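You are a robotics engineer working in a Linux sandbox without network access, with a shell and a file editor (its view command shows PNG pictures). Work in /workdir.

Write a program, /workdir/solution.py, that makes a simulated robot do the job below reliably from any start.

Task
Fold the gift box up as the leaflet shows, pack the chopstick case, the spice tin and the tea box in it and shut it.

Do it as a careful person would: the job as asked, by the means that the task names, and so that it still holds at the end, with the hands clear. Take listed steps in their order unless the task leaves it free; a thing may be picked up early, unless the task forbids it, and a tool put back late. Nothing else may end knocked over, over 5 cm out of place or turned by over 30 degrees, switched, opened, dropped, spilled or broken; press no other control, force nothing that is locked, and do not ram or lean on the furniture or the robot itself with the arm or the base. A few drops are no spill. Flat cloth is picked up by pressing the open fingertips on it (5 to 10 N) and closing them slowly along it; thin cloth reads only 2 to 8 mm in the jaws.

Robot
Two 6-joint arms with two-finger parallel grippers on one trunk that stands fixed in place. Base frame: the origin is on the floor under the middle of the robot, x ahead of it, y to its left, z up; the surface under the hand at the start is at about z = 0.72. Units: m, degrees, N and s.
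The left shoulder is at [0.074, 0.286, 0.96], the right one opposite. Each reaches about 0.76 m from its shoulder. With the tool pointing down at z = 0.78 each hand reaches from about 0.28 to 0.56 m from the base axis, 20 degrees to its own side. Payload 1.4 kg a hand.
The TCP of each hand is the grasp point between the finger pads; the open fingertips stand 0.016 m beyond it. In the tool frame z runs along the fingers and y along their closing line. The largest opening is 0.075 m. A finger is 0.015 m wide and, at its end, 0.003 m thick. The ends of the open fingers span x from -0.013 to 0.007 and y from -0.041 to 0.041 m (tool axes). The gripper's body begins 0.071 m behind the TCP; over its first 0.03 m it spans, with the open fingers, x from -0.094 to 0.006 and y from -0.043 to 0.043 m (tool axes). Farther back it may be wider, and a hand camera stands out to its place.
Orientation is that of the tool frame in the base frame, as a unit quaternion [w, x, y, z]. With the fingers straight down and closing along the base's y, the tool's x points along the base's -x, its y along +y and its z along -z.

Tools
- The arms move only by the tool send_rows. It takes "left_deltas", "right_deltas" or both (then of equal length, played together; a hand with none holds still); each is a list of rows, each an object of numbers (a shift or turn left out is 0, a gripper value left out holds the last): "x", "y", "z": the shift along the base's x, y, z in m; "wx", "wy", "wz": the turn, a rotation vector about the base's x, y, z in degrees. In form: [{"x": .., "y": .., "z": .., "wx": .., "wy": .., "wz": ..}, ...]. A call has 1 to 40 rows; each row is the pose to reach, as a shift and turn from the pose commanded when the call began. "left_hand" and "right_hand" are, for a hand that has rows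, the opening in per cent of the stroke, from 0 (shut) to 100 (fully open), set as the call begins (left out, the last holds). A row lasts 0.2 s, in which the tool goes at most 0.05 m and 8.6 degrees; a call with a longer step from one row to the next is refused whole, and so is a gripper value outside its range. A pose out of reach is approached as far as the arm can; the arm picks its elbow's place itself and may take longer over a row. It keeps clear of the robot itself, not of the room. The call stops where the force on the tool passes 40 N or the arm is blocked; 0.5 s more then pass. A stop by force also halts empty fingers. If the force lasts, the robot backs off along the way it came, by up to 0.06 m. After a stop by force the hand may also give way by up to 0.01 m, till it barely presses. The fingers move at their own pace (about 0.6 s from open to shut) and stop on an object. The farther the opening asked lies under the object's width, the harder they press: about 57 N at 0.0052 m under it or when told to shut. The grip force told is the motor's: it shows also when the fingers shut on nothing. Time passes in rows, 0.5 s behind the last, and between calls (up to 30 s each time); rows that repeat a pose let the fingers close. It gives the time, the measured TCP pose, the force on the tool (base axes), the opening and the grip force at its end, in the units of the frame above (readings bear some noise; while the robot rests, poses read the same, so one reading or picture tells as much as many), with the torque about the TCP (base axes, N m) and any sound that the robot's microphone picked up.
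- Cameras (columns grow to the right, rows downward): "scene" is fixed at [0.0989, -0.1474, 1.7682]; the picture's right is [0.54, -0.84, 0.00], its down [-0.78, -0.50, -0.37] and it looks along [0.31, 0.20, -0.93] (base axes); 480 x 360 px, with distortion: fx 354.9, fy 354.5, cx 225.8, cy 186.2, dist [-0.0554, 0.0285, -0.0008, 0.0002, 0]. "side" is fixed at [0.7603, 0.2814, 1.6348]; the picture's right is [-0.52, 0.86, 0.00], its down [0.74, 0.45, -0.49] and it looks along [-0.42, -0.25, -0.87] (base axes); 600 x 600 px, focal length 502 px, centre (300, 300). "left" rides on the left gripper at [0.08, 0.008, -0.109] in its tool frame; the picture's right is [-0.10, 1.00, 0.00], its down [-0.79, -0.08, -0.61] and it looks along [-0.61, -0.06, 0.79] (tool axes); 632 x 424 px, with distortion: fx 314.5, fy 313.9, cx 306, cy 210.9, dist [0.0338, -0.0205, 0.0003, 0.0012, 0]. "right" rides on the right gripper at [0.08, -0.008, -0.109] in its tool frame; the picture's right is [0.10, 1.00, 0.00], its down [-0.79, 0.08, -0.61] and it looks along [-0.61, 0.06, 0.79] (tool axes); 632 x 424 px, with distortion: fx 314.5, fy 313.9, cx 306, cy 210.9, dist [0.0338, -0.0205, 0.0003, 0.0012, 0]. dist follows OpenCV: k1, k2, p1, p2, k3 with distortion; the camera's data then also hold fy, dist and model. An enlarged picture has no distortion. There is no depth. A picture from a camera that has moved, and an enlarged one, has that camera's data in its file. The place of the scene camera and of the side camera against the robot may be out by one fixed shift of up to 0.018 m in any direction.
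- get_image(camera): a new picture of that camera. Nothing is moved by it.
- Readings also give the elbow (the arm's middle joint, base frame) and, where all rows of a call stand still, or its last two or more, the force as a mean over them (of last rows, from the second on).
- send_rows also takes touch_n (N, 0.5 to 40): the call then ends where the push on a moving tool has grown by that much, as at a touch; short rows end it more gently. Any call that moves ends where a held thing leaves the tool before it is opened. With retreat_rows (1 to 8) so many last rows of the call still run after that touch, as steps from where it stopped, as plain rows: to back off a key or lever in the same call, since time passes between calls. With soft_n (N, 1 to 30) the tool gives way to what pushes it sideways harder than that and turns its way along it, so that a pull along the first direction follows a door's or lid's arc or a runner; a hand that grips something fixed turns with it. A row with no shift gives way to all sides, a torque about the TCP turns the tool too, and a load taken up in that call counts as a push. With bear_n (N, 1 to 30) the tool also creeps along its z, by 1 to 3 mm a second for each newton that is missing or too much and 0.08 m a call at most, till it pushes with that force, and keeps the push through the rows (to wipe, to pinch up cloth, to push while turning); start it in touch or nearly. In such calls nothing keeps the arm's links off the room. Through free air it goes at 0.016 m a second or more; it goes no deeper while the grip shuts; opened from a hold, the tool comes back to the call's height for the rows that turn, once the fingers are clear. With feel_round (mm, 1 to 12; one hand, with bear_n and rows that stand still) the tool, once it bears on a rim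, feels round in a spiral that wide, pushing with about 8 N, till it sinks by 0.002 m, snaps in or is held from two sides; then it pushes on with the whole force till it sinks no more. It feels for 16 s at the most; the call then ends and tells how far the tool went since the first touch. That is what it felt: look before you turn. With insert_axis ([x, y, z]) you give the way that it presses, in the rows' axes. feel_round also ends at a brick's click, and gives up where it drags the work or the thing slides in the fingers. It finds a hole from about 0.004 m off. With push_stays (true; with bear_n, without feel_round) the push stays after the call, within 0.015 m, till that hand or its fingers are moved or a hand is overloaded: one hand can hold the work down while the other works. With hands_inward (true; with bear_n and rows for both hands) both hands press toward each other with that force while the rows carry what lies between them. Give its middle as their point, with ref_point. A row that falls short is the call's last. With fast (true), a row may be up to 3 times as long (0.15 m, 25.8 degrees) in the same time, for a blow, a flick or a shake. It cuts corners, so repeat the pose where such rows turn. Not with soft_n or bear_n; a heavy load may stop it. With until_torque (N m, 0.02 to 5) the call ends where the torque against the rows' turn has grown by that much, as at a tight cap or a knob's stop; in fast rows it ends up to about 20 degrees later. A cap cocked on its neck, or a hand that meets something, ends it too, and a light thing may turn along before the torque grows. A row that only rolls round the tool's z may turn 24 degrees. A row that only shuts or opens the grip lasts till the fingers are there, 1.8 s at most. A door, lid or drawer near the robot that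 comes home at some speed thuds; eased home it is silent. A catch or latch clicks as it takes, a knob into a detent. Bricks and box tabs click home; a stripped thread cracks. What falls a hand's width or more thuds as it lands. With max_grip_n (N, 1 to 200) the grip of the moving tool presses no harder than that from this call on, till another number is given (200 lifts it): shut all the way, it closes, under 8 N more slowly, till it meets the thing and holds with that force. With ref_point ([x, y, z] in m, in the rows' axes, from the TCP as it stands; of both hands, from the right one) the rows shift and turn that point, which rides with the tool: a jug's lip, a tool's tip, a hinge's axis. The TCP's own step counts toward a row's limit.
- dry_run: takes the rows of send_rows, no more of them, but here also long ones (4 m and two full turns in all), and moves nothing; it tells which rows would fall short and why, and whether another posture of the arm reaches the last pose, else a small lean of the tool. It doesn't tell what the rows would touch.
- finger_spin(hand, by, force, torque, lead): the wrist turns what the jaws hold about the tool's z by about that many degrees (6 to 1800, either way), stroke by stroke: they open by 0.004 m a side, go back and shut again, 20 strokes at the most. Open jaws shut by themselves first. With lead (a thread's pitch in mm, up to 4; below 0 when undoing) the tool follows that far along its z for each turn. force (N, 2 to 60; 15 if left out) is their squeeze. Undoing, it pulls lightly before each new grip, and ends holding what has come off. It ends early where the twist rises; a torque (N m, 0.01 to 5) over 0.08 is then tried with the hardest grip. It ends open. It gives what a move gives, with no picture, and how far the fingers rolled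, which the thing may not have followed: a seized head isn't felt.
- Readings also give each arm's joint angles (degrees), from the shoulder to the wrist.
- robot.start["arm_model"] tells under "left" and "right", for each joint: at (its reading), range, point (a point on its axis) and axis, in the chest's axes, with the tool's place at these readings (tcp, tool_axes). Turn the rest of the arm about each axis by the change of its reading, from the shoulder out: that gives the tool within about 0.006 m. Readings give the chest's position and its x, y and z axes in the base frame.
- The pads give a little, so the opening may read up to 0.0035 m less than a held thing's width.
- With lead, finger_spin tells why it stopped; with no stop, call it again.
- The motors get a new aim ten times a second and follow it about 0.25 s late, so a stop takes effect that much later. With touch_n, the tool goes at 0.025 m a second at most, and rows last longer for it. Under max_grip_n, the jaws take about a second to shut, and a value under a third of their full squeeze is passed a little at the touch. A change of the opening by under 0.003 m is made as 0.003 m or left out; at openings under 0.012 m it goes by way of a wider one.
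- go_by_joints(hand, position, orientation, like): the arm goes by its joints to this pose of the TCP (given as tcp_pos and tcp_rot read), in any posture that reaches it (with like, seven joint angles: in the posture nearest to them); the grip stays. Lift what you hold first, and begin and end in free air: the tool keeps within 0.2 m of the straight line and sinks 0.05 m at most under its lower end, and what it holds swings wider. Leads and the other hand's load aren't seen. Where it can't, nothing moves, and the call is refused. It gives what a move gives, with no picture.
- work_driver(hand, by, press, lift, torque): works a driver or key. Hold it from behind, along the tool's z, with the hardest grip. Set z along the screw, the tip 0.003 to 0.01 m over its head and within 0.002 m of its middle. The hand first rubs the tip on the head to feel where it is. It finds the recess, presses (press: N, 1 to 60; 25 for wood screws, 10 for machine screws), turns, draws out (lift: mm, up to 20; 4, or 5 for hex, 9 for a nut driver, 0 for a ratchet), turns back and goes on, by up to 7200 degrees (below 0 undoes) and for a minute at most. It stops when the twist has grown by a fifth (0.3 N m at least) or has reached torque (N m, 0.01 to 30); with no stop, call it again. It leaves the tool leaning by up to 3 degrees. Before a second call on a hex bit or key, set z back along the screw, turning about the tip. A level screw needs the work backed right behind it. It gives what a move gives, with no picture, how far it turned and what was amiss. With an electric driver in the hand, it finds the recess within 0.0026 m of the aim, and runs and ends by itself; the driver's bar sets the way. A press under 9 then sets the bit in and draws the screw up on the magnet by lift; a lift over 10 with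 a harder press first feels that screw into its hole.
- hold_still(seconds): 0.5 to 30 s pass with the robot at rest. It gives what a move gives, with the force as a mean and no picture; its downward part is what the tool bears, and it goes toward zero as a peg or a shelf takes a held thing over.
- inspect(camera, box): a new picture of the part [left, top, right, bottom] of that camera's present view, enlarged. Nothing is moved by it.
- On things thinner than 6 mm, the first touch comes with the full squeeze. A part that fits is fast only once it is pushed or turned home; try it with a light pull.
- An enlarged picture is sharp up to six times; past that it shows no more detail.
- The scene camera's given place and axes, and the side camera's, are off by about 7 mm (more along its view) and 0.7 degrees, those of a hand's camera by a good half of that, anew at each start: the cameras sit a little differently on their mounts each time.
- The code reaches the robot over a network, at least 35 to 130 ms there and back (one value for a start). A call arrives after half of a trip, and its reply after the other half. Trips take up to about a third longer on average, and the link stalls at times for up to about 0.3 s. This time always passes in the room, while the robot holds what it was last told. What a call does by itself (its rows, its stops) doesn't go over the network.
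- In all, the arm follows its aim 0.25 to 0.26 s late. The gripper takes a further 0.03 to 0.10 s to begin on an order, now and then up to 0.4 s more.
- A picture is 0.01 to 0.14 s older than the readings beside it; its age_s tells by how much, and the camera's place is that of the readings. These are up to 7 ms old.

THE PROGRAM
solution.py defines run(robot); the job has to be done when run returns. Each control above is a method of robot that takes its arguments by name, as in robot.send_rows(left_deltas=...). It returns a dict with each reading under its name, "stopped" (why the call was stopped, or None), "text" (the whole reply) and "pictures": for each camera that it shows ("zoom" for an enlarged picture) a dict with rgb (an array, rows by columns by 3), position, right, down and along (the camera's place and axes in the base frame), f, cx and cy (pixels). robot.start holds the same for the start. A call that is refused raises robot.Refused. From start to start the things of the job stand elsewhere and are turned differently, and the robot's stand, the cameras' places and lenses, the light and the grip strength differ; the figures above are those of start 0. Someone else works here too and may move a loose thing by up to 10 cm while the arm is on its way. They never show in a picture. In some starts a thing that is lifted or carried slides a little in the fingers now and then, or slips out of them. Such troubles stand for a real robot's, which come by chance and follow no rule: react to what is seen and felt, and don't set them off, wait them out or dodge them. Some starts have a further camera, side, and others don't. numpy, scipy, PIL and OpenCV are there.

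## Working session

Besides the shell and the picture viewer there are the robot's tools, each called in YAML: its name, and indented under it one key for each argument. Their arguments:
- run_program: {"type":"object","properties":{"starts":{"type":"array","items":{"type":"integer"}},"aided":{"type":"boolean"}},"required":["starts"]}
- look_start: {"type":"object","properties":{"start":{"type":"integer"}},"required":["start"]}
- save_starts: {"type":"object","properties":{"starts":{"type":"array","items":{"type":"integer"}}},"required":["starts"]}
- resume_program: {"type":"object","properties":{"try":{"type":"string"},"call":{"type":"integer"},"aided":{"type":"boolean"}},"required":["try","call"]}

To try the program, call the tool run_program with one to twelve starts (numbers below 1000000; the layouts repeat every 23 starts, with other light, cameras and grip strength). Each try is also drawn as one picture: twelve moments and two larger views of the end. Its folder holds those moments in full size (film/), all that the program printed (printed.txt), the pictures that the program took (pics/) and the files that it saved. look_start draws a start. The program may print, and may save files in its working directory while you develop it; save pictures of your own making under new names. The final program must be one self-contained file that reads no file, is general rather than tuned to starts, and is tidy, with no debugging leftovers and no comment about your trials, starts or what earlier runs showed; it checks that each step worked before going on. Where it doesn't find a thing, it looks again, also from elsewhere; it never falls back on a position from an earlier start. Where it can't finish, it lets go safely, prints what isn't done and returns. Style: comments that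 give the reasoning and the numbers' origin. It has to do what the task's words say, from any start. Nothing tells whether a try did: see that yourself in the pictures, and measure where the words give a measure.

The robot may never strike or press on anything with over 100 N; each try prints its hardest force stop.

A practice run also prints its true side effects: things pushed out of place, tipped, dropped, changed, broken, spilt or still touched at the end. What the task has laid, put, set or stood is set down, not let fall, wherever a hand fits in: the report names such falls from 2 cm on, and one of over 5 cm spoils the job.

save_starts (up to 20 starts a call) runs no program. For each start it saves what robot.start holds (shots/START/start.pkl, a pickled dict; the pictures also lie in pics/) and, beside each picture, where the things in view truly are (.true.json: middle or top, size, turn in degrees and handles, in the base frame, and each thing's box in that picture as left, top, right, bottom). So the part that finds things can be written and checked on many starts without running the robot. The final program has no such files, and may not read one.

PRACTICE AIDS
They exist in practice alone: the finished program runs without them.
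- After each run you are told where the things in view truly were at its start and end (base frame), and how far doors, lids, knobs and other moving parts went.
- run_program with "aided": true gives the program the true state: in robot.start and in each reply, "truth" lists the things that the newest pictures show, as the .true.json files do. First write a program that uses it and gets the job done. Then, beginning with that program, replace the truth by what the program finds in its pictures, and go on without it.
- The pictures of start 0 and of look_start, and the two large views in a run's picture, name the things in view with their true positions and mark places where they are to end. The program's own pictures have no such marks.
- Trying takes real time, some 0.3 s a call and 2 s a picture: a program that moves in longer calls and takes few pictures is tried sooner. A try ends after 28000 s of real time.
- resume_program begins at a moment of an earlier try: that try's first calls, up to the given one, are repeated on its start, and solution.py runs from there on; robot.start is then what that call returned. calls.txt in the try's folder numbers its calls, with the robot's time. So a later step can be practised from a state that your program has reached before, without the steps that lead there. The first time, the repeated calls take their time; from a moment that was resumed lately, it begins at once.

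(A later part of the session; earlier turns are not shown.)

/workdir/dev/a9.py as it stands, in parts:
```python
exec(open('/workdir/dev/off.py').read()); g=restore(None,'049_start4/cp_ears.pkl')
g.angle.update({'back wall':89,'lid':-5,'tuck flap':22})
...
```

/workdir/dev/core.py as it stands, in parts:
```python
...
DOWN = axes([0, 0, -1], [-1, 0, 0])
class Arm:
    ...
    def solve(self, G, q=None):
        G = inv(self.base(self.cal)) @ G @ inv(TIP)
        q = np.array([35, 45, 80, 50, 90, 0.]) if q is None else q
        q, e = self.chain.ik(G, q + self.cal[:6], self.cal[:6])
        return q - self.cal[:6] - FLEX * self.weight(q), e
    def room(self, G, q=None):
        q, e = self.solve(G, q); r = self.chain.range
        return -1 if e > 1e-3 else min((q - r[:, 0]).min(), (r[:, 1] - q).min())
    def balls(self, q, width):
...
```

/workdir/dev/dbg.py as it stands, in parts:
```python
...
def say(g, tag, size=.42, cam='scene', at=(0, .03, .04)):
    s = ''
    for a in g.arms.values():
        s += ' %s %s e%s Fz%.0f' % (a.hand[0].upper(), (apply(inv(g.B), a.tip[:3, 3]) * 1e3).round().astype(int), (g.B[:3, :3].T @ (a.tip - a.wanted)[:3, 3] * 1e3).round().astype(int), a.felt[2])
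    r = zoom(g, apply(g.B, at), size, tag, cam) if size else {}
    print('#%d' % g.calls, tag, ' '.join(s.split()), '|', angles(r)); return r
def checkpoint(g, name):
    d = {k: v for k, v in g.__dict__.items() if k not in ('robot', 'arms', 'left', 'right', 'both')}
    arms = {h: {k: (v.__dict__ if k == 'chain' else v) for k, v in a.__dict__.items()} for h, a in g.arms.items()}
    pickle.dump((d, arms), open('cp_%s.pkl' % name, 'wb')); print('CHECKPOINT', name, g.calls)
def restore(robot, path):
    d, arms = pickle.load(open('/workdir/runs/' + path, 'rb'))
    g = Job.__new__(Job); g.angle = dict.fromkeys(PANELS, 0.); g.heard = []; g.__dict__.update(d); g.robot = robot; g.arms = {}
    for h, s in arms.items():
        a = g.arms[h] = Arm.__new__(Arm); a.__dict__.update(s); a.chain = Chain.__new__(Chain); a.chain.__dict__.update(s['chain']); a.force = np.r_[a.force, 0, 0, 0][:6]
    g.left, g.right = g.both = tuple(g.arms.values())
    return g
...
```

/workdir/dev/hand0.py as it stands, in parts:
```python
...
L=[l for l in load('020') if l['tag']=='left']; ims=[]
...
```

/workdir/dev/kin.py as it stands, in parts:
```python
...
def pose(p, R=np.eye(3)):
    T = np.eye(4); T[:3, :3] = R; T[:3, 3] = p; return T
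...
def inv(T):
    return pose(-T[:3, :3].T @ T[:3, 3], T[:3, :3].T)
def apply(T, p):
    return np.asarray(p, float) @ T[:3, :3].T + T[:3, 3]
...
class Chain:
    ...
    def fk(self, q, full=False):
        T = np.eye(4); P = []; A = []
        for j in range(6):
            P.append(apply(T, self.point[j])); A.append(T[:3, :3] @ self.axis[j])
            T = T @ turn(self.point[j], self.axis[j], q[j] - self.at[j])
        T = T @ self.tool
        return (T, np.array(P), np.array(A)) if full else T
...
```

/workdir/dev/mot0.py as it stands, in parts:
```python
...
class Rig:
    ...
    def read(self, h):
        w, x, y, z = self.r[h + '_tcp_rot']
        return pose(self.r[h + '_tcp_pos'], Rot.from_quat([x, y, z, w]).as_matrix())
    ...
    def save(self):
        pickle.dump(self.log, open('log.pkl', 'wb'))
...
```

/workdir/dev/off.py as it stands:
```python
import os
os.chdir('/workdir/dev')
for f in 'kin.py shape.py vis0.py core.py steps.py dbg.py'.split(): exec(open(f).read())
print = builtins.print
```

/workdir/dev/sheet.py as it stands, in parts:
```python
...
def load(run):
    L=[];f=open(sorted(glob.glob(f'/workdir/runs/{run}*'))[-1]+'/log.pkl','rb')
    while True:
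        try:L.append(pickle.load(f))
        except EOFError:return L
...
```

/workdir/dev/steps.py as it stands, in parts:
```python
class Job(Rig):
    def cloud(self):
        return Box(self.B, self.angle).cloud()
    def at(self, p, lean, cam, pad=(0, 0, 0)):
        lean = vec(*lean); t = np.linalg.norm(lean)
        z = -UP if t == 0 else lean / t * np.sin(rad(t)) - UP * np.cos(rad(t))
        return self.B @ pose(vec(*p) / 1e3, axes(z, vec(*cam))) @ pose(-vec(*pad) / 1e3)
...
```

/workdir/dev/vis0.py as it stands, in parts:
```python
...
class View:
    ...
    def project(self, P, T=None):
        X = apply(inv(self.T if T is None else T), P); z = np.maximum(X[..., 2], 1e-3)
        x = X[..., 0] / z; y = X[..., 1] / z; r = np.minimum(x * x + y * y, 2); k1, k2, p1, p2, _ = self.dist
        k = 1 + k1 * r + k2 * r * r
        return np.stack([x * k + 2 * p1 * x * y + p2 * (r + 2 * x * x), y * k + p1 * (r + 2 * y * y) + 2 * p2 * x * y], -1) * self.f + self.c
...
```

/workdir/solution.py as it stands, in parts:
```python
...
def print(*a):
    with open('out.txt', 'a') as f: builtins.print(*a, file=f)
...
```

```bash
cd /workdir && dev/l | sed -E 's/ L \[[^R]*R / R /' && python3 dev/sheet.py 067 5 300
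```

```text
067_start4
#316 edge R [-1 45 214] e[1 -2 -3] Fz2 | bw=90 fw=89 llw=92 lid=-2 rlw=90 tf=64 | box 412 -5 -90
#318 face R [-4 49 197] e[-2 5 10] Fz3 | bw=90 llw=92 lid=3 rlw=90 tf=69 | box 412 -5 -90
#320 fold R [-4 31 156] e[-2 -4 3] Fz1 | bw=91 fw=89 llw=92 lid=16 rlw=90 tf=104 | box 412 -5 -90
#322 lean R [-1 16 141] e[1 -4 -2] Fz3 | bw=91 fw=89 llw=92 lid=23 rlw=90 tf=105 | box 418 -7 -88
#324 pinch1 R [0 7 135] e[2 -2 -2] Fz2 | bw=91 fw=89 llw=92 lid=25 rlw=90 tf=104 | box 422 -7 -88
#326 pinch2 R [-1 4 133] e[1 4 3] Fz2 | bw=91 fw=89 llw=92 lid=26 rlw=90 tf=115 | box 416 -7 -88
#328 carry R [1 -25 100] e[3 -2 -1] Fz0 | bw=91 fw=89 llw=92 lid=57 rlw=90 tf=106 | box 418 -6 -88
#330 enter R [1 -32 78] e[2 -3 -4] Fz3 | bw=91 fw=89 llw=92 lid=71 rlw=90 tf=103 | box 419 -5 -88
#332 roll R [0 -35 83] e[1 2 -2] Fz1 | bw=91 fw=89 llw=92 lid=76 rlw=90 tf=101 | box 416 -6 -87
#334 press R [4 -47 62] e[5 -3 0] Fz11 | bw=91 fw=89 llw=92 lid=92 rlw=90 tf=88 | box 408 -11 -91
#336 held R [4 -47 62] e[6 -3 0] Fz10 | bw=91 fw=89 llw=92 lid=92 rlw=90 tf=88 | box 408 -11 -91
#338 free R [0 -44 120] e[1 0 0] Fz-3 | bw=91 fw=89 llw=92 lid=92 rlw=90 tf=88 | box 408 -11 -91
#340 later R [-3 -43 121] e[-2 1 1] Fz-2 | bw=91 fw=89 llw=92 lid=92 rlw=90 tf=88 | box 408 -11 -91
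```

```bash
cd /workdir; cp dev/steps.py dev/steps_067.py; cat dev/overview.py; ls shots/0 shots/0/pics; python3 -c "
from PIL import Image; print(Image.open('dev/ov0.png').size)"; cat runs/006_start4/solution.py | tail -20; tail -12 runs/024_start4/solution.py;  tail -8 runs/038_start4/solution.py; tail -8 runs/049_start4/solution.py; tail -8 runs/060_start4/solution.py
```

```text
import json,pickle,glob,numpy as np,cv2
from PIL import Image
ims=[]
for i in range(25):
    s=pickle.load(open(f'shots/{i}/start.pkl','rb'))
    T={}
    for f in glob.glob(f'shots/{i}/pics/*.true.json'):
        for t in json.load(open(f))['things']: T[t['name']]=t
    print(i,list(s['pictures']), s['pictures']['scene']['position'], s['pictures']['scene']['rgb'].shape, s['chest position'], s['pictures']['left']['rgb'].shape, s['pictures']['left']['f'])
    for n,t in T.items():
        if 'size' in t and 'centre' in t: print('    ',n,t['centre'],t['size'],t['yaw'])
    im=s['pictures']['scene']['rgb'].copy()
    im=cv2.resize(im,(480,360))
    cv2.putText(im,str(i),(5,25),0,1,(255,255,0),2)
    ims.append(im)
for k in range(2):
    Image.fromarray(np.vstack([np.hstack(ims[k*12+r*4:k*12+r*4+4]) for r in range(3)])).save(f'dev/ov{k}.png')
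shots/0:
pics
start.pkl

shots/0/pics:
000_left.json
000_left.png
000_left.true.json
000_right.json
000_right.png
000_right.true.json
000_scene.json
000_scene.png
000_scene.true.json
000_side.json
000_side.png
000_side.true.json
(1920, 1080)
    return g
def P(g, p, z=(0, 0, -1), x=(0, -1, 0)):
    return g.B @ pose(np.array(p) / 1e3, axes(z, x))
def run(robot):
    g = Rig(robot); g.B = boxframe(robot.start); L, R = g.left, g.right
    calibrate(g, g.B); checkpoint(g, 'cal')
    zl, xl = (.5, .1, -1), (-1, -.3, 0)
    g.move({L: P(g, (0, 0, 60), zl, xl)}); say(g, 'above', 0)
    for z in (20, 10, 6, 4):
        g.move({L: P(g, (0, 0, z), zl, xl)}, v=.05); say(g, 'z', 0)
    for F in (2, 4, 8):
        g.move({L: P(g, (0, 0, 3), zl, xl)}, v=.05, force={L: [0, 0, -F]}, hold=[L]); say(g, 'F', 0)
    t = rad(30); zr, xr = (-np.sin(t), 0, -np.cos(t)), (0, -1, 0)
    for x0, y0, hx in ((140, -82, 88.4), (140, 82, 88.4)):
        g.move({R: P(g, (x0 + 12, y0, 60), zr, xr)}, grip={R: .04})
        g.move({R: P(g, (x0 + 12, y0, 1.5), zr, xr)}, v=.06); say(g, 'down', 0)
        g.move({R: R.wanted}, force={R: [0, 0, -2]}); say(g, 'press', 0)
        g.move({R: P(g, (x0 - 10, y0, 1.5), zr, xr)}, v=.02, force={R: [0, 0, -2]}); say(g, 'in', .16, at=(x0 / 1e3, y0 / 1e3, 0)); g.look(R)
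        g.move({R: P(g, (x0 - 14, y0, 15), zr, xr)}, v=.02); say(g, 'up', .16, at=(x0 / 1e3, y0 / 1e3, 0)); g.look(R)
        g.move({R: [P(g, (x0 + 14, y0, 15), zr, xr), P(g, (x0 + 30, y0, 60), zr, xr)]}, v=.05); say(g, 'off')
    return g.B @ pose(np.array(p) / 1e3, axes(z, x)) @ pose(-np.array(o) / 1e3)
def close(g, a, tag):
    r = g.call('inspect', camera=a.hand, box=[150, 70, 450, 270]); keep(g, tag, r); print('      ', angles(r)); return r
def true_locate(g, *a):
    for cam in ('scene', 'side'):
        r = zoom(g, apply(g.B, (0, .03, .04)), .6, 'locate', cam)
        if 'gift box' in truth(r): g.B = boxframe(r); print('#%d locate' % g.calls, angles(r)); return
Job.locate = true_locate
def run(robot):
    g = restore(robot, '006_start4/cp_cal.pkl'); g.edge = .2
    g.drag(pose([.39, -.035, .72])); checkpoint(g, 'side')
    g.walls(); g.walls2()
Job.locate = true_locate
@guarded
def run(robot):
    g = restore(robot, '036_start4/cp_walls.pkl'); g.locate()
    g.shift(pose([.37, 0, TABLE], rotm(-np.pi / 2 * UP)))
    for a in g.both: g.reach(a, park(a))
    checkpoint(g, 'away')
    g.ears(-1); g.ears(1); checkpoint(g, 'ears')
        except Exception:
            import traceback; print(traceback.format_exc()[-700:])
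    return run
Job.locate = true_locate
@guarded
def run(robot):
    g = restore(robot, '042_start4/cp_ears.pkl')
    g.shift(pose([.022,0,0]) @ g.B); checkpoint(g, 'ears'); g.side(1, True); checkpoint(g, 'side')
            import traceback; print([(f.name, f.lineno) for f in traceback.extract_tb(sys.exc_info()[2])], repr(sys.exc_info()[1]))
    return run
Job.locate = true_locate
@guarded
def run(robot):
    g = restore(robot, '049_start4/cp_ears.pkl')
    g.side(1, True); checkpoint(g, 'side')
    g.side(-1, False); g.let_go(g.left); g.reach(g.left, park(g.left)); g.locate(); checkpoint(g, 'sides')
```

```bash
cd /workdir && python3 - <<'E'
exec(open('/workdir/dev/off.py').read())
import json,glob
ims=[]
for i in range(23):
    s=pickle.load(open(f'/workdir/shots/{i}/start.pkl','rb')); p=s['pictures']['scene']; v=View(p)
    print(i,np.round(np.array(p['position'])*100).astype(int),np.round(np.array(p['along'])*100).astype(int),int(p['f']),p['rgb'].shape[:2],'side' in s['pictures'],end=' | ')
    X,Y=np.meshgrid(np.arange(.95,.05,-.004),np.arange(.75,-.75,-.004),indexing='ij')
    uv=v.project(np.stack([X,Y,0*X+.72],-1)).astype('f4'); im=cv2.remap(p['rgb'],uv[...,0],uv[...,1],1)
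    for y in (.3,-.3): cv2.circle(im,(int((.75-y)/.004),int((.95-.06)/.004)),int(.52/.004),(255,255,255),1)
    cv2.putText(im,str(i),(3,16),0,.55,(255,255,0),2); ims.append(im)
ims.append(0*im)
from PIL import Image
Image.fromarray(np.vstack([np.hstack(ims[i:i+4]) for i in range(0,24,4)])).save('t.png')
E
```

```text
0 [ 10 -15 177] [ 31  20 -93] 354 (360, 480) True | 1 [ 31 -18 175] [ 20  14 -97] 406 (360, 480) True | 2 [ 21  29 177] [ 15 -35 -92] 454 (360, 480) True | 3 [ 25  -5 177] [ 19  12 -97] 337 (360, 480) True | 4 [ 22 -18 203] [ 12  21 -97] 472 (360, 480) True | 5 [ 34 -43 205] [  4  22 -98] 472 (360, 480) True | 6 [ 39   2 176] [ 11  13 -99] 311 (360, 480) True | 7 [ 30 -27 173] [ 26  21 -94] 358 (360, 480) True | 8 [ 41   9 177] [ 11   8 -99] 387 (360, 480) True | 9 [ 28 -26 172] [ 12  25 -96] 292 (360, 480) True | 10 [ 25   3 168] [ 28 -10 -95] 430 (360, 480) True | 11 [ 67  22 200] [-24 -22 -95] 472 (360, 480) True | 12 [ 26 -29 168] [ 18  27 -94] 334 (360, 480) True | 13 [ 74   4 174] [-33  -1 -94] 391 (360, 480) True | 14 [ 14  -6 179] [ 35   8 -93] 344 (360, 480) True | 15 [ 14 -41 171] [ 25  33 -91] 416 (360, 480) True | 16 [  0  12 205] [ 33  -8 -94] 472 (360, 480) True | 17 [ 29  -4 174] [ 14   2 -99] 348 (360, 480) True | 18 [ 36  -8 174] [ 16  -5 -99] 385 (360, 480) True | 19 [ 30 -19 177] [ 23   8 -97] 384 (360, 480) True | 20 [ 29 -17 174] [ 22   2 -98] 277 (360, 480) True | 21 [ 32 -19 181] [ 20  14 -97] 394 (360, 480) True | 22 [ 27 -20 172] [ 18  22 -96] 405 (360, 480) True | 
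```

View /workdir/dev/t.png

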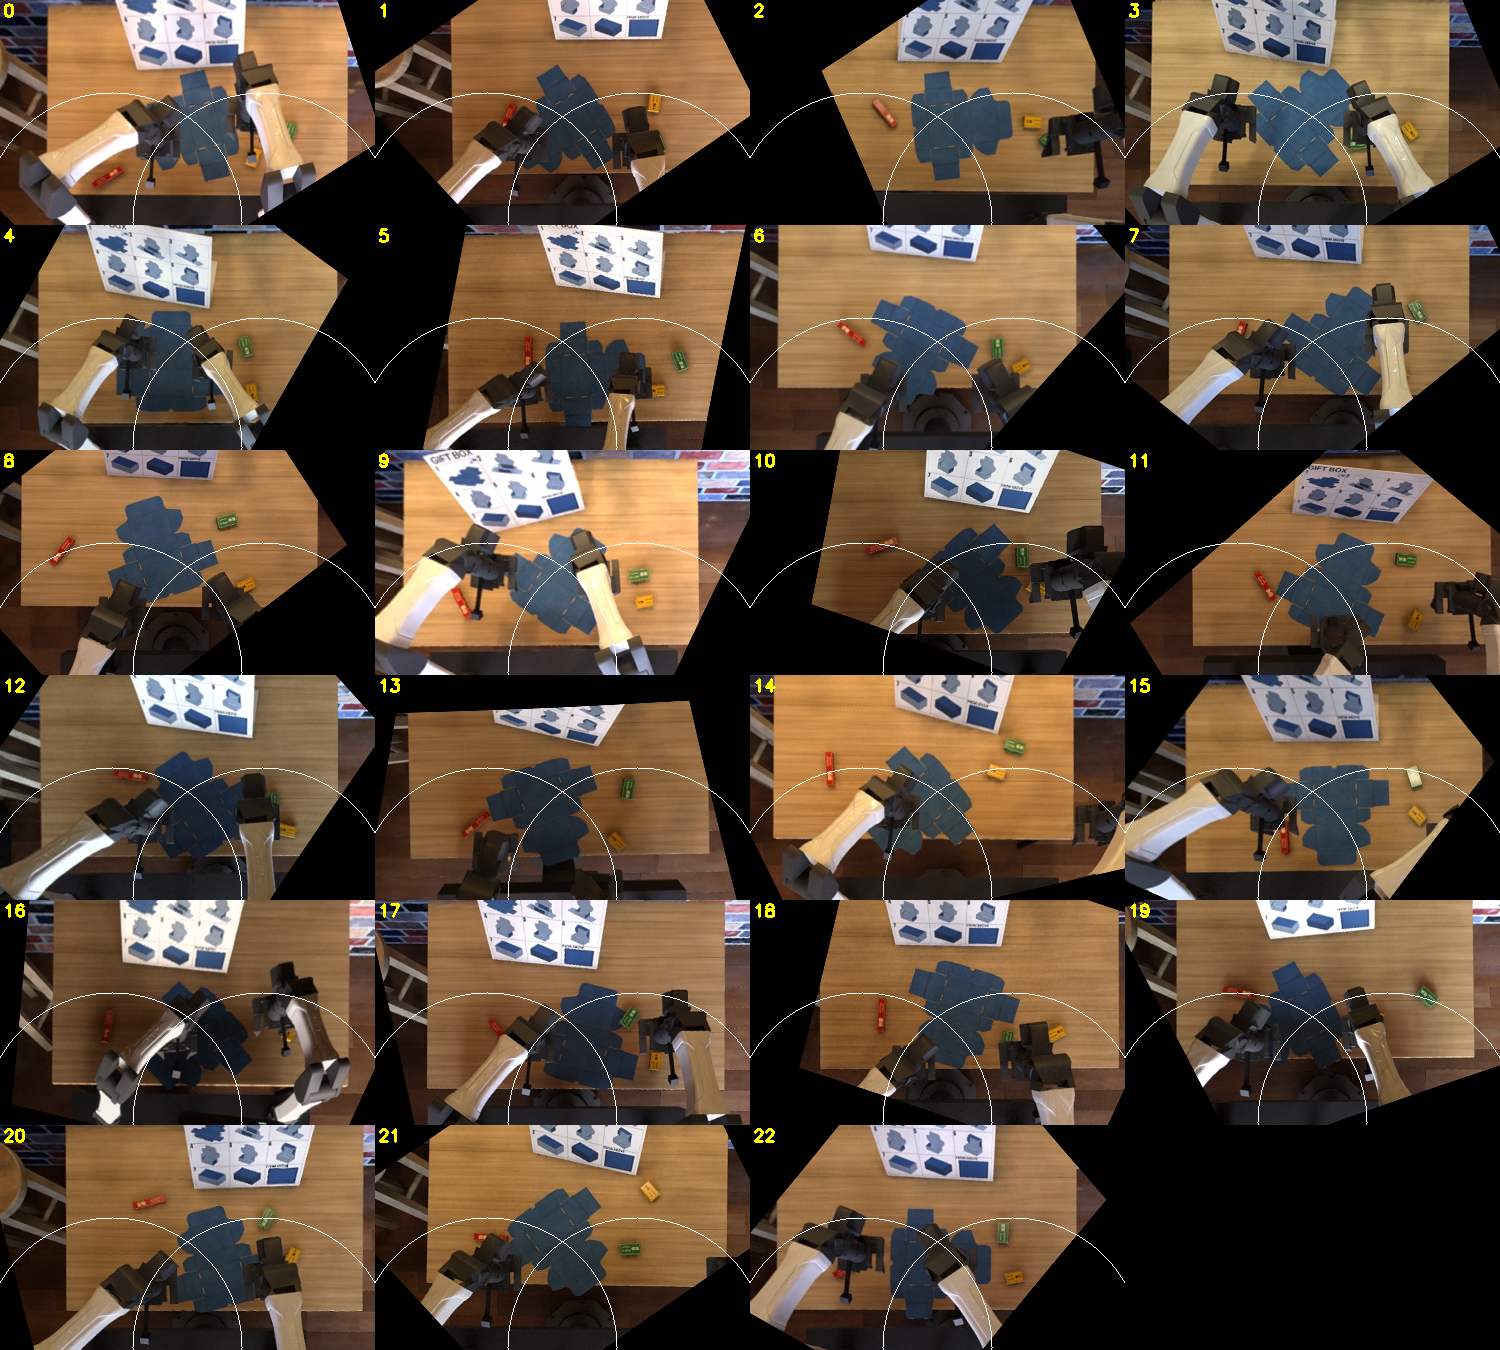

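```bash
cd /workdir
python3 - <<'E'
exec(open('/workdir/dev/off.py').read())
import json,glob
from PIL import Image
rows=[]; tiles=[]
for i in range(25):
    s=pickle.load(open(f'/workdir/shots/{i}/start.pkl','rb'))
    for c,p in s['pictures'].items():
        for t in json.load(open(f'/workdir/shots/{i}/pics/000_{c}.true.json'))['things']:
            if t['name'] in ('chopstick case','spice tin','tea box') and c in ('left','right'):
                b=t.get('box') or t.get('bbox'); 
                if b is None: print(t); raise SystemExit
                l,tp,r,bt=map(int,b); h=max(r-l,bt-tp)*3//4; cx,cy=(l+r)//2,(tp+bt)//2
                im=cv2.resize(cv2.getRectSubPix(p['rgb'],(2*h,2*h),(cx,cy)),(130,130)); cv2.putText(im,str(i),(3,14),0,.5,(255,255,255),1); tiles.append((t['name'],im))
tiles=[t for n,t in sorted(tiles,key=lambda t:t[0])]; print(len(tiles)); tiles+=[0*im]*(-len(tiles)%12)
Image.fromarray(np.vstack([np.hstack(tiles[i:i+12]) for i in range(0,len(tiles),12)])).save('t.png')
E
```

```text
{'name': 'chopstick case', 'centre': [0.241, 0.301, 0.728], 'size': [0.13, 0.028, 0.017], 'yaw': 122.0, 'tilt': 0, 'foot_top_z': [0.72, 0.737]}
```

View /workdir/dev/t.png

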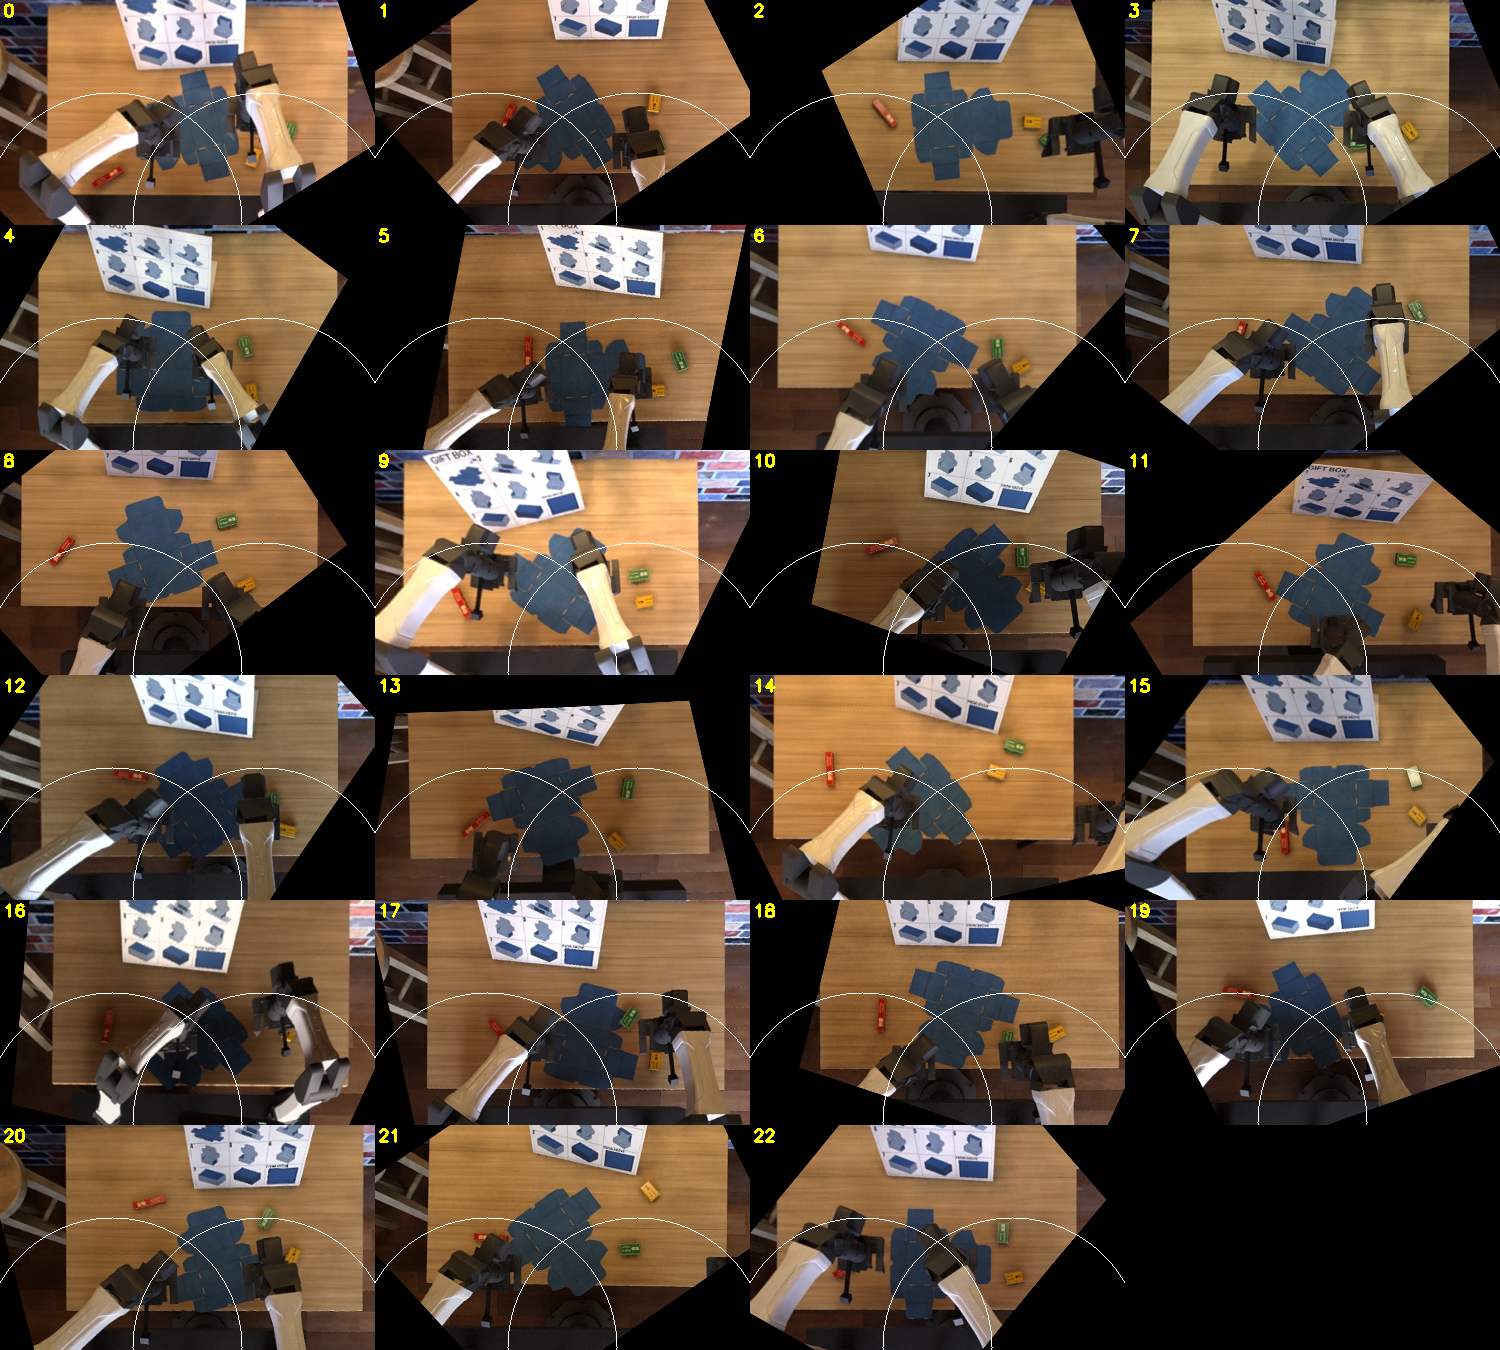

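```bash
cd /workdir && rm dev/t.png; python3 - <<'E'
exec(open('/workdir/dev/off.py').read())
import json,glob
from PIL import Image
rows=[]; tiles=[]
for i in range(25):
    s=pickle.load(open(f'/workdir/shots/{i}/start.pkl','rb'))
    for c in ('left','right'):
        p=s['pictures'][c]; v=View(p)
        for t in json.load(open(f'/workdir/shots/{i}/pics/000_{c}.true.json'))['things']:
            if t['name'] in ('chopstick case','spice tin','tea box'):
                cx,cy=map(float,v.project(np.array(t['centre']))); h=int(v.f[0]*(t['size'][0]/2+.04)/apply(inv(v.T),t['centre'])[2])
                im=cv2.resize(cv2.getRectSubPix(p['rgb'],(2*h,2*h),(cx,cy)),(120,120)); cv2.putText(im,str(i),(3,14),0,.5,(255,255,255),1); tiles.append((t['name'],im))
tiles=[t for n,t in sorted(tiles,key=lambda t:t[0])]; print(len(tiles)); tiles+=[0*im]*(-len(tiles)%12)
Image.fromarray(np.vstack([np.hstack(tiles[i:i+12]) for i in range(0,len(tiles),12)])).save('t.png')
E
```

```text
150
```

View /workdir/dev/t.png

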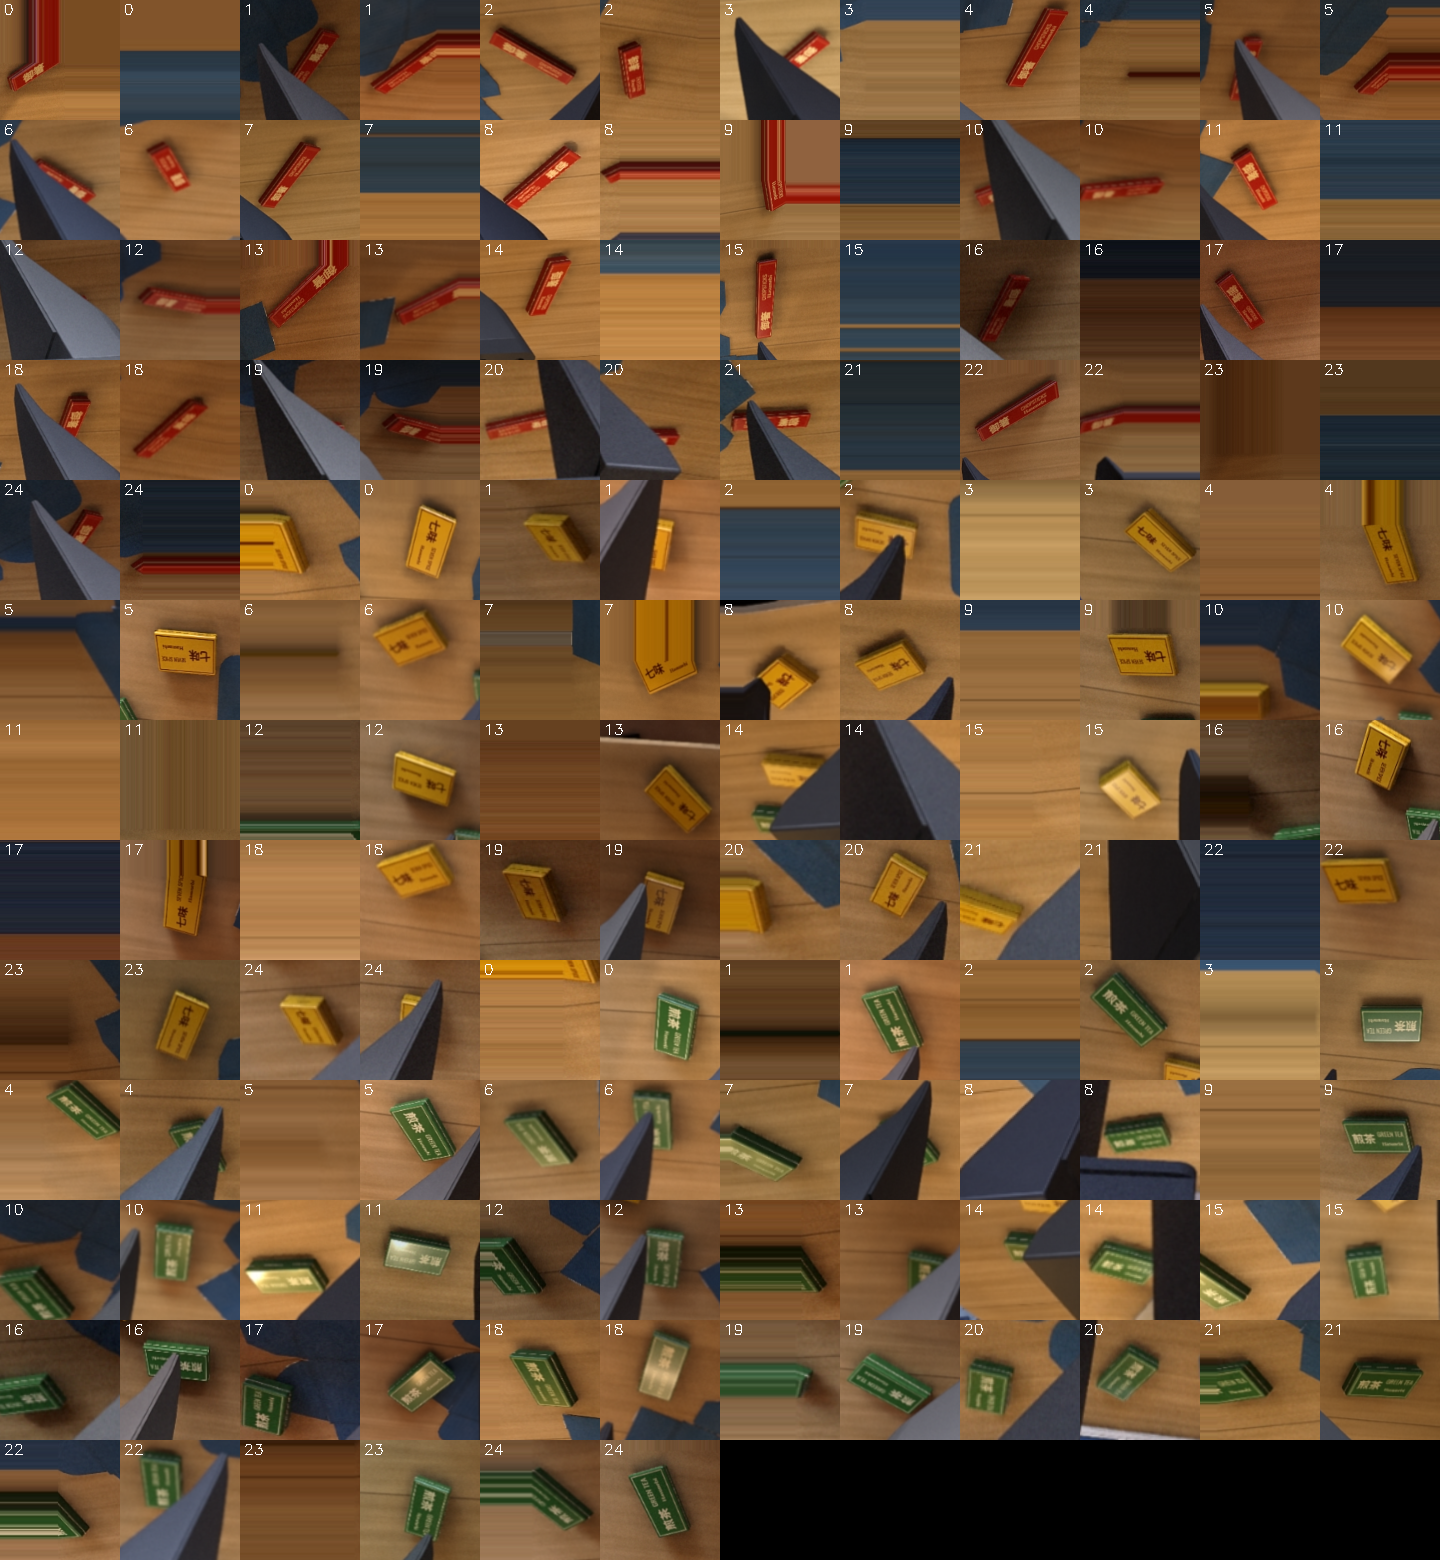

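```bash
cd /workdir && rm dev/t.png; python3 - <<'E'
exec(open('/workdir/dev/off.py').read())
import json,glob
from PIL import Image
np.set_printoptions(precision=2)
tiles=[];W=[]
for i,c in ((15,'scene'),(16,'scene'),(9,'scene'),(14,'scene'),(18,'right'),(19,'right'),(15,'right'),(17,'left'),(16,'left')):
    s=pickle.load(open(f'/workdir/shots/{i}/start.pkl','rb')); p=s['pictures'][c]; v=View(p)
    im=cv2.GaussianBlur(p['rgb'].astype('f4'),(0,0),.8)
    X,Y=np.meshgrid(np.arange(.33,.8,.01),np.arange(-.45,.45,.01)); uv=v.project(np.stack([X,Y,0*X+.72],-1).reshape(-1,3)).round().astype(int)
    uv=uv[((uv>=0)&(uv<(v.w,v.h))).all(1)]; C=im[uv[:,1],uv[:,0]]; C=C[C[:,0]>1.6*C[:,2]+5]; wood=np.median(C,0); print(i,c,wood,wood/wood[0])
    n=im/wood*(1,.67,.37); S=n.sum(2)+.15
    h=(n[...,1]-.476*n[...,0]-.524*n[...,2])/S; w=(n[...,0]-n[...,2])/(n[...,0]+n[...,2]+.05)
    f=lambda a:cv2.resize(a,(400,280),interpolation=cv2.INTER_AREA)
    cm=lambda a:cv2.applyColorMap(np.clip(128+127*a,0,255).astype('u1'),cv2.COLORMAP_TURBO)[...,::-1]
    tiles.append(np.hstack([f(cm(h/.08)),f(cm(w/.8))]))
tiles=tiles[:8]
Image.fromarray(np.vstack([np.hstack(tiles[i:i+2]) for i in range(0,len(tiles),2)])).save('t.png')
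E
```

```text
15 scene [158.52 114.75  64.51] [1.   0.72 0.41]
16 scene [93.22 63.72 38.63] [1.   0.68 0.41]
9 scene [233.25 169.45 105.71] [1.   0.73 0.45]
14 scene [192.19 130.68  67.32] [1.   0.68 0.35]
18 right [136.59  89.13  47.15] [1.   0.65 0.35]
19 right [102.27  69.07  41.99] [1.   0.68 0.41]
15 right [164.03 121.87  71.44] [1.   0.74 0.44]
17 left [131.83  86.24  53.4 ] [1.   0.65 0.41]
16 left [77.61 54.55 34.02] [1.   0.7  0.44]
```

View /workdir/dev/t.png

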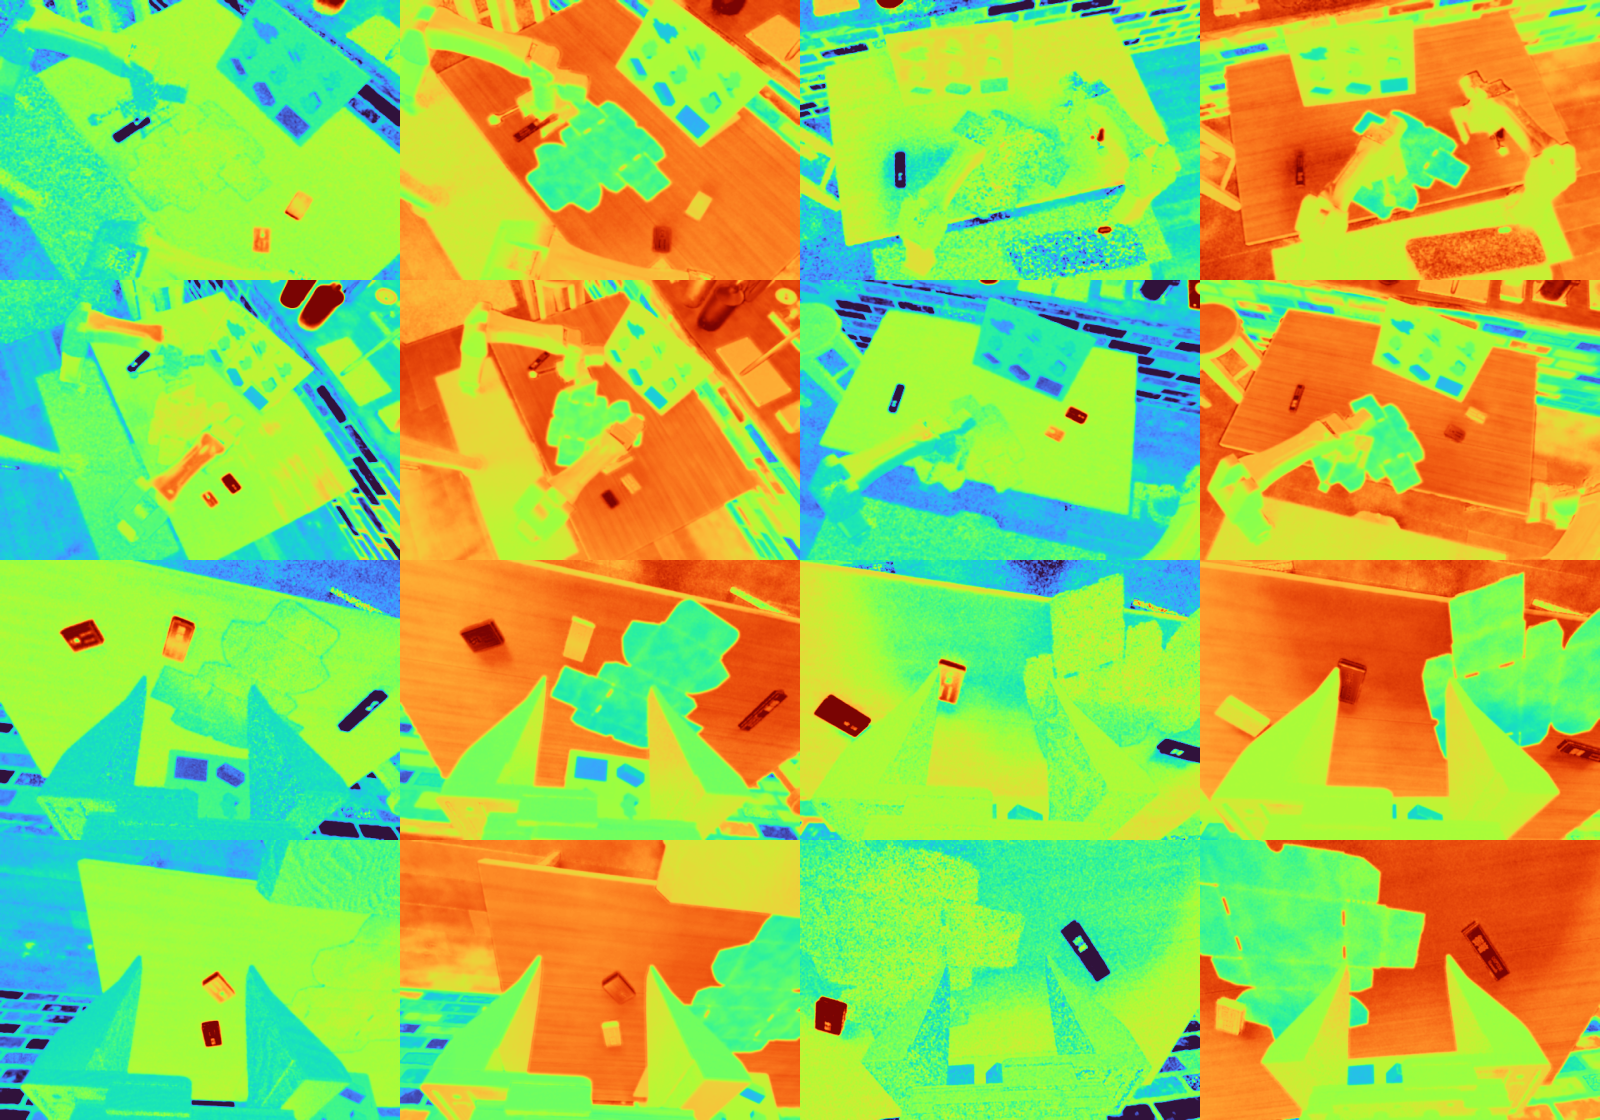

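```bash
cd /workdir
python3 - <<'E'
exec(open('/workdir/dev/off.py').read())
g=restore(None,'060_start4/cp_sides.pkl'); L,R=g.both
print({k:round(v) for k,v in g.angle.items() if abs(v-90)>4}, L.cal, R.cal, sep='\n')
T,P,A=R.chain.fk(R.solve(pose([.4,-.3,.8],DOWN))[0],True); print(P*1e3,T[:3,3]*1e3, R.chain.range.T)
for lid in (-8,-2):
  g.angle['lid']=lid; tree=cKDTree(g.cloud())
  def rep(n,a,T,w):
    q,e=a.solve(T); P,r=a.balls(q,w); d=(tree.query(P)[0]-r)*1e3
    print(lid,n,'room %.0f'%a.room(T),'body %.0f motor %.0f cam %.0f wrist %.0f'%(d[[6,7,8,15,16,17]].min(),d[18:20].min(),d[20:24].min(),d[24:].min()), q)
  for lean in (22,30,38):
    rep('case %d'%lean,L,g.at((0,0,8),(lean,0),(-1,0),(-2,0)),.036)
    rep('tea %d'%lean,R,g.at((30,-6,8),(-lean,0),(1,0),(-2,0)),.054)
    rep('spice %d'%lean,R,g.at((-34,-10,8),(0,lean),(0,-1),(-2,0)),.052)
E
cat dev/hand0.py | head -20; grep -h "joints allow" -r runs/001*/printed.txt runs/002*/printed.txt | head -2 | cut -c1-300; python3 -c "
import pickle; s=pickle.load(open('/workdir/shots/0/start.pkl','rb')); print(s.keys()); print({k:v for k,v in s['pictures']['scene'].items() if k!='rgb'})
import sys; sys.path.insert(0,'/workdir/dev'); from sheet import load
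print({k:v for k,v in load('067')[-1]['pic'].items() if k!='rgb'},load('067')[-1]['pic']['rgb'].shape)"
```

```text
{'base': 0, 'lid': -6, 'tuck flap': 22, 'left lid wing': 0, 'right lid wing': 1}
[ -0.7   0.2   1.2  -7.2  -2.5  -0.7 -21.9  -1.6   5.3  -0.3  -0.8   0.7   4.6   5.2  -8.5  -0.1   0.4   0.4]
[-0.1  0.1  0.4  1.9 -0.9  3.6 13.3 -3.  -2.2  0.3 -0.8 -0.1 -3.9  1.6 -3.2 -0.2 -0.3  0.1]
[[  60.  -300.   919. ]
 [  79.9 -299.8  959.9]
 [ 215.1 -298.2 1186.7]
 [ 432.6 -295.8 1058.9]
 [ 475.  -295.3  986.5]
 [ 436.9 -296.5  949.7]] [ 398.  -302.1  817.2] [[-148.  -88.   18.  -88.    2. -118.]
 [ 173.  118.  175.   88.  178.  118.]]
-8 case 22 room 52 body 7 motor 37 cam 28 wrist -28 [ 38.4  53.5  81.8  36.4  74.7 -49.9]
-8 tea 22 room 62 body 8 motor 43 cam 44 wrist -31 [ 35.8  42.7 102.4  19.3  72.8 -56. ]
-8 spice 22 room 65 body 16 motor 53 cam 59 wrist 8 [ 48.3  48.6  90.7  23.  106.8  42.3]
-8 case 30 room 61 body 6 motor 37 cam 25 wrist -27 [ 35.8  50.8  89.5  27.   67.7 -50.6]
-8 tea 30 room 61 body 7 motor 43 cam 46 wrist -30 [ 32.8  40.8 108.4  11.1  65.6 -57.3]
-8 spice 30 room 65 body 12 motor 49 cam 57 wrist 36 [ 50.9  45.8  98.6  12.9 113.4  43. ]
-8 case 38 room 59 body 5 motor 36 cam 28 wrist -27 [ 33.1  49.3  96.   17.7  60.5 -50.8]
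-8 tea 38 room 56 body 6 motor 39 cam 46 wrist -30 [ 29.6  40.1 113.6   2.9  58.1 -58.1]
-8 spice 38 room 58 body 6 motor 40 cam 54 wrist 64 [ 53.5  44.2 105.4   2.7 120.2  43.1]
-2 case 22 room 52 body 3 motor 25 cam 28 wrist -36 [ 38.4  53.5  81.8  36.4  74.7 -49.9]
-2 tea 22 room 62 body 5 motor 32 cam 41 wrist -38 [ 35.8  42.7 102.4  19.3  72.8 -56. ]
-2 spice 22 room 65 body 15 motor 46 cam 59 wrist -4 [ 48.3  48.6  90.7  23.  106.8  42.3]
-2 case 30 room 61 body 3 motor 27 cam 25 wrist -35 [ 35.8  50.8  89.5  27.   67.7 -50.6]
-2 tea 30 room 61 body 4 motor 33 cam 45 wrist -37 [ 32.8  40.8 108.4  11.1  65.6 -57.3]
-2 spice 30 room 65 body 12 motor 49 cam 57 wrist 20 [ 50.9  45.8  98.6  12.9 113.4  43. ]
-2 case 38 room 59 body 2 motor 29 cam 28 wrist -34 [ 33.1  49.3  96.   17.7  60.5 -50.8]
-2 tea 38 room 56 body 4 motor 36 cam 46 wrist -37 [ 29.6  40.1 113.6   2.9  58.1 -58.1]
-2 spice 38 room 58 body 6 motor 40 cam 54 wrist 48 [ 53.5  44.2 105.4   2.7 120.2  43.1]
exec(open('kin.py').read()+open('vis0.py').read())
from sheet import load
from PIL import Image
L=[l for l in load('020') if l['tag']=='left']; ims=[]
for l,ax in zip(L,(0,1,1)):
    v=View(l['pic']); v.T=l['arms']['left']['tip']@l['arms']['left']['eye']; T=l['arms']['right']['tip']
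    u,z=np.meshgrid(np.arange(-150,150,.5),np.arange(-300,20,.5)); P=np.zeros(u.shape+(3,)); P[...,ax]=u; P[...,2]=z
    if ax==1: P[...,0]=-60
    uv=v.project(apply(T,P/1e3)).astype('f4'); im=cv2.remap(v.rgb,uv[...,0],uv[...,1],cv2.INTER_CUBIC); im=(255*(im/255)**.6).astype('u1')
    for k in range(0,641,100):
        im[k:k+1,::3]=(0,255,0); im[::3,k:k+1]=(0,255,0); cv2.putText(im,str(k//2-300),(2,k-2),0,.45,(255,255,0),1); cv2.putText(im,str(k//2-150),(k+2,635),0,.45,(255,255,0),1)
    ims.append(im)
Image.fromarray(np.hstack(ims)).save('t.png')
dict_keys(['stopped', 'text', 'time_s', 'left_tcp_pos', 'left_tcp_rot', 'left_ft_force', 'left_ft_torque', 'left_grip_width', 'left_gripper_force', 'left_joint angles', 'left_elbow', 'right_tcp_pos', 'right_tcp_rot', 'right_ft_force', 'right_ft_torque', 'right_grip_width', 'right_gripper_force', 'right_joint angles', 'right_elbow', 'chest position', 'chest axes', 'pictures', 'arm_model'])
{'position': array([ 0.0989, -0.1474,  1.7682]), 'right': array([ 0.5421, -0.8403,  0.    ]), 'down': array([-0.7813, -0.504 , -0.3682]), 'along': array([ 0.3094,  0.1996, -0.9297]), 'f': 354.9, 'cx': 225.8, 'cy': 186.2, 'fy': 354.5, 'dist': array([-0.0554,  0.0285, -0.0008,  0.0002,  0.    ]), 'model': 'radial', 'age_s': 0.037}
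{'position': array([ 0.2188, -0.1766,  2.0312]), 'right': array([ 0.872 , -0.4895,  0.    ]), 'down': array([-0.4749, -0.8461, -0.242 ]), 'along': array([ 0.1184,  0.211 , -0.9703]), 'f': 1043.8, 'cx': 170.2, 'cy': 133.7, 'age_s': 0.12} (358, 480, 3)grep: runs/001*/printed.txt: No such file or directory
grep: runs/002*/printed.txt: No such file or directory
```

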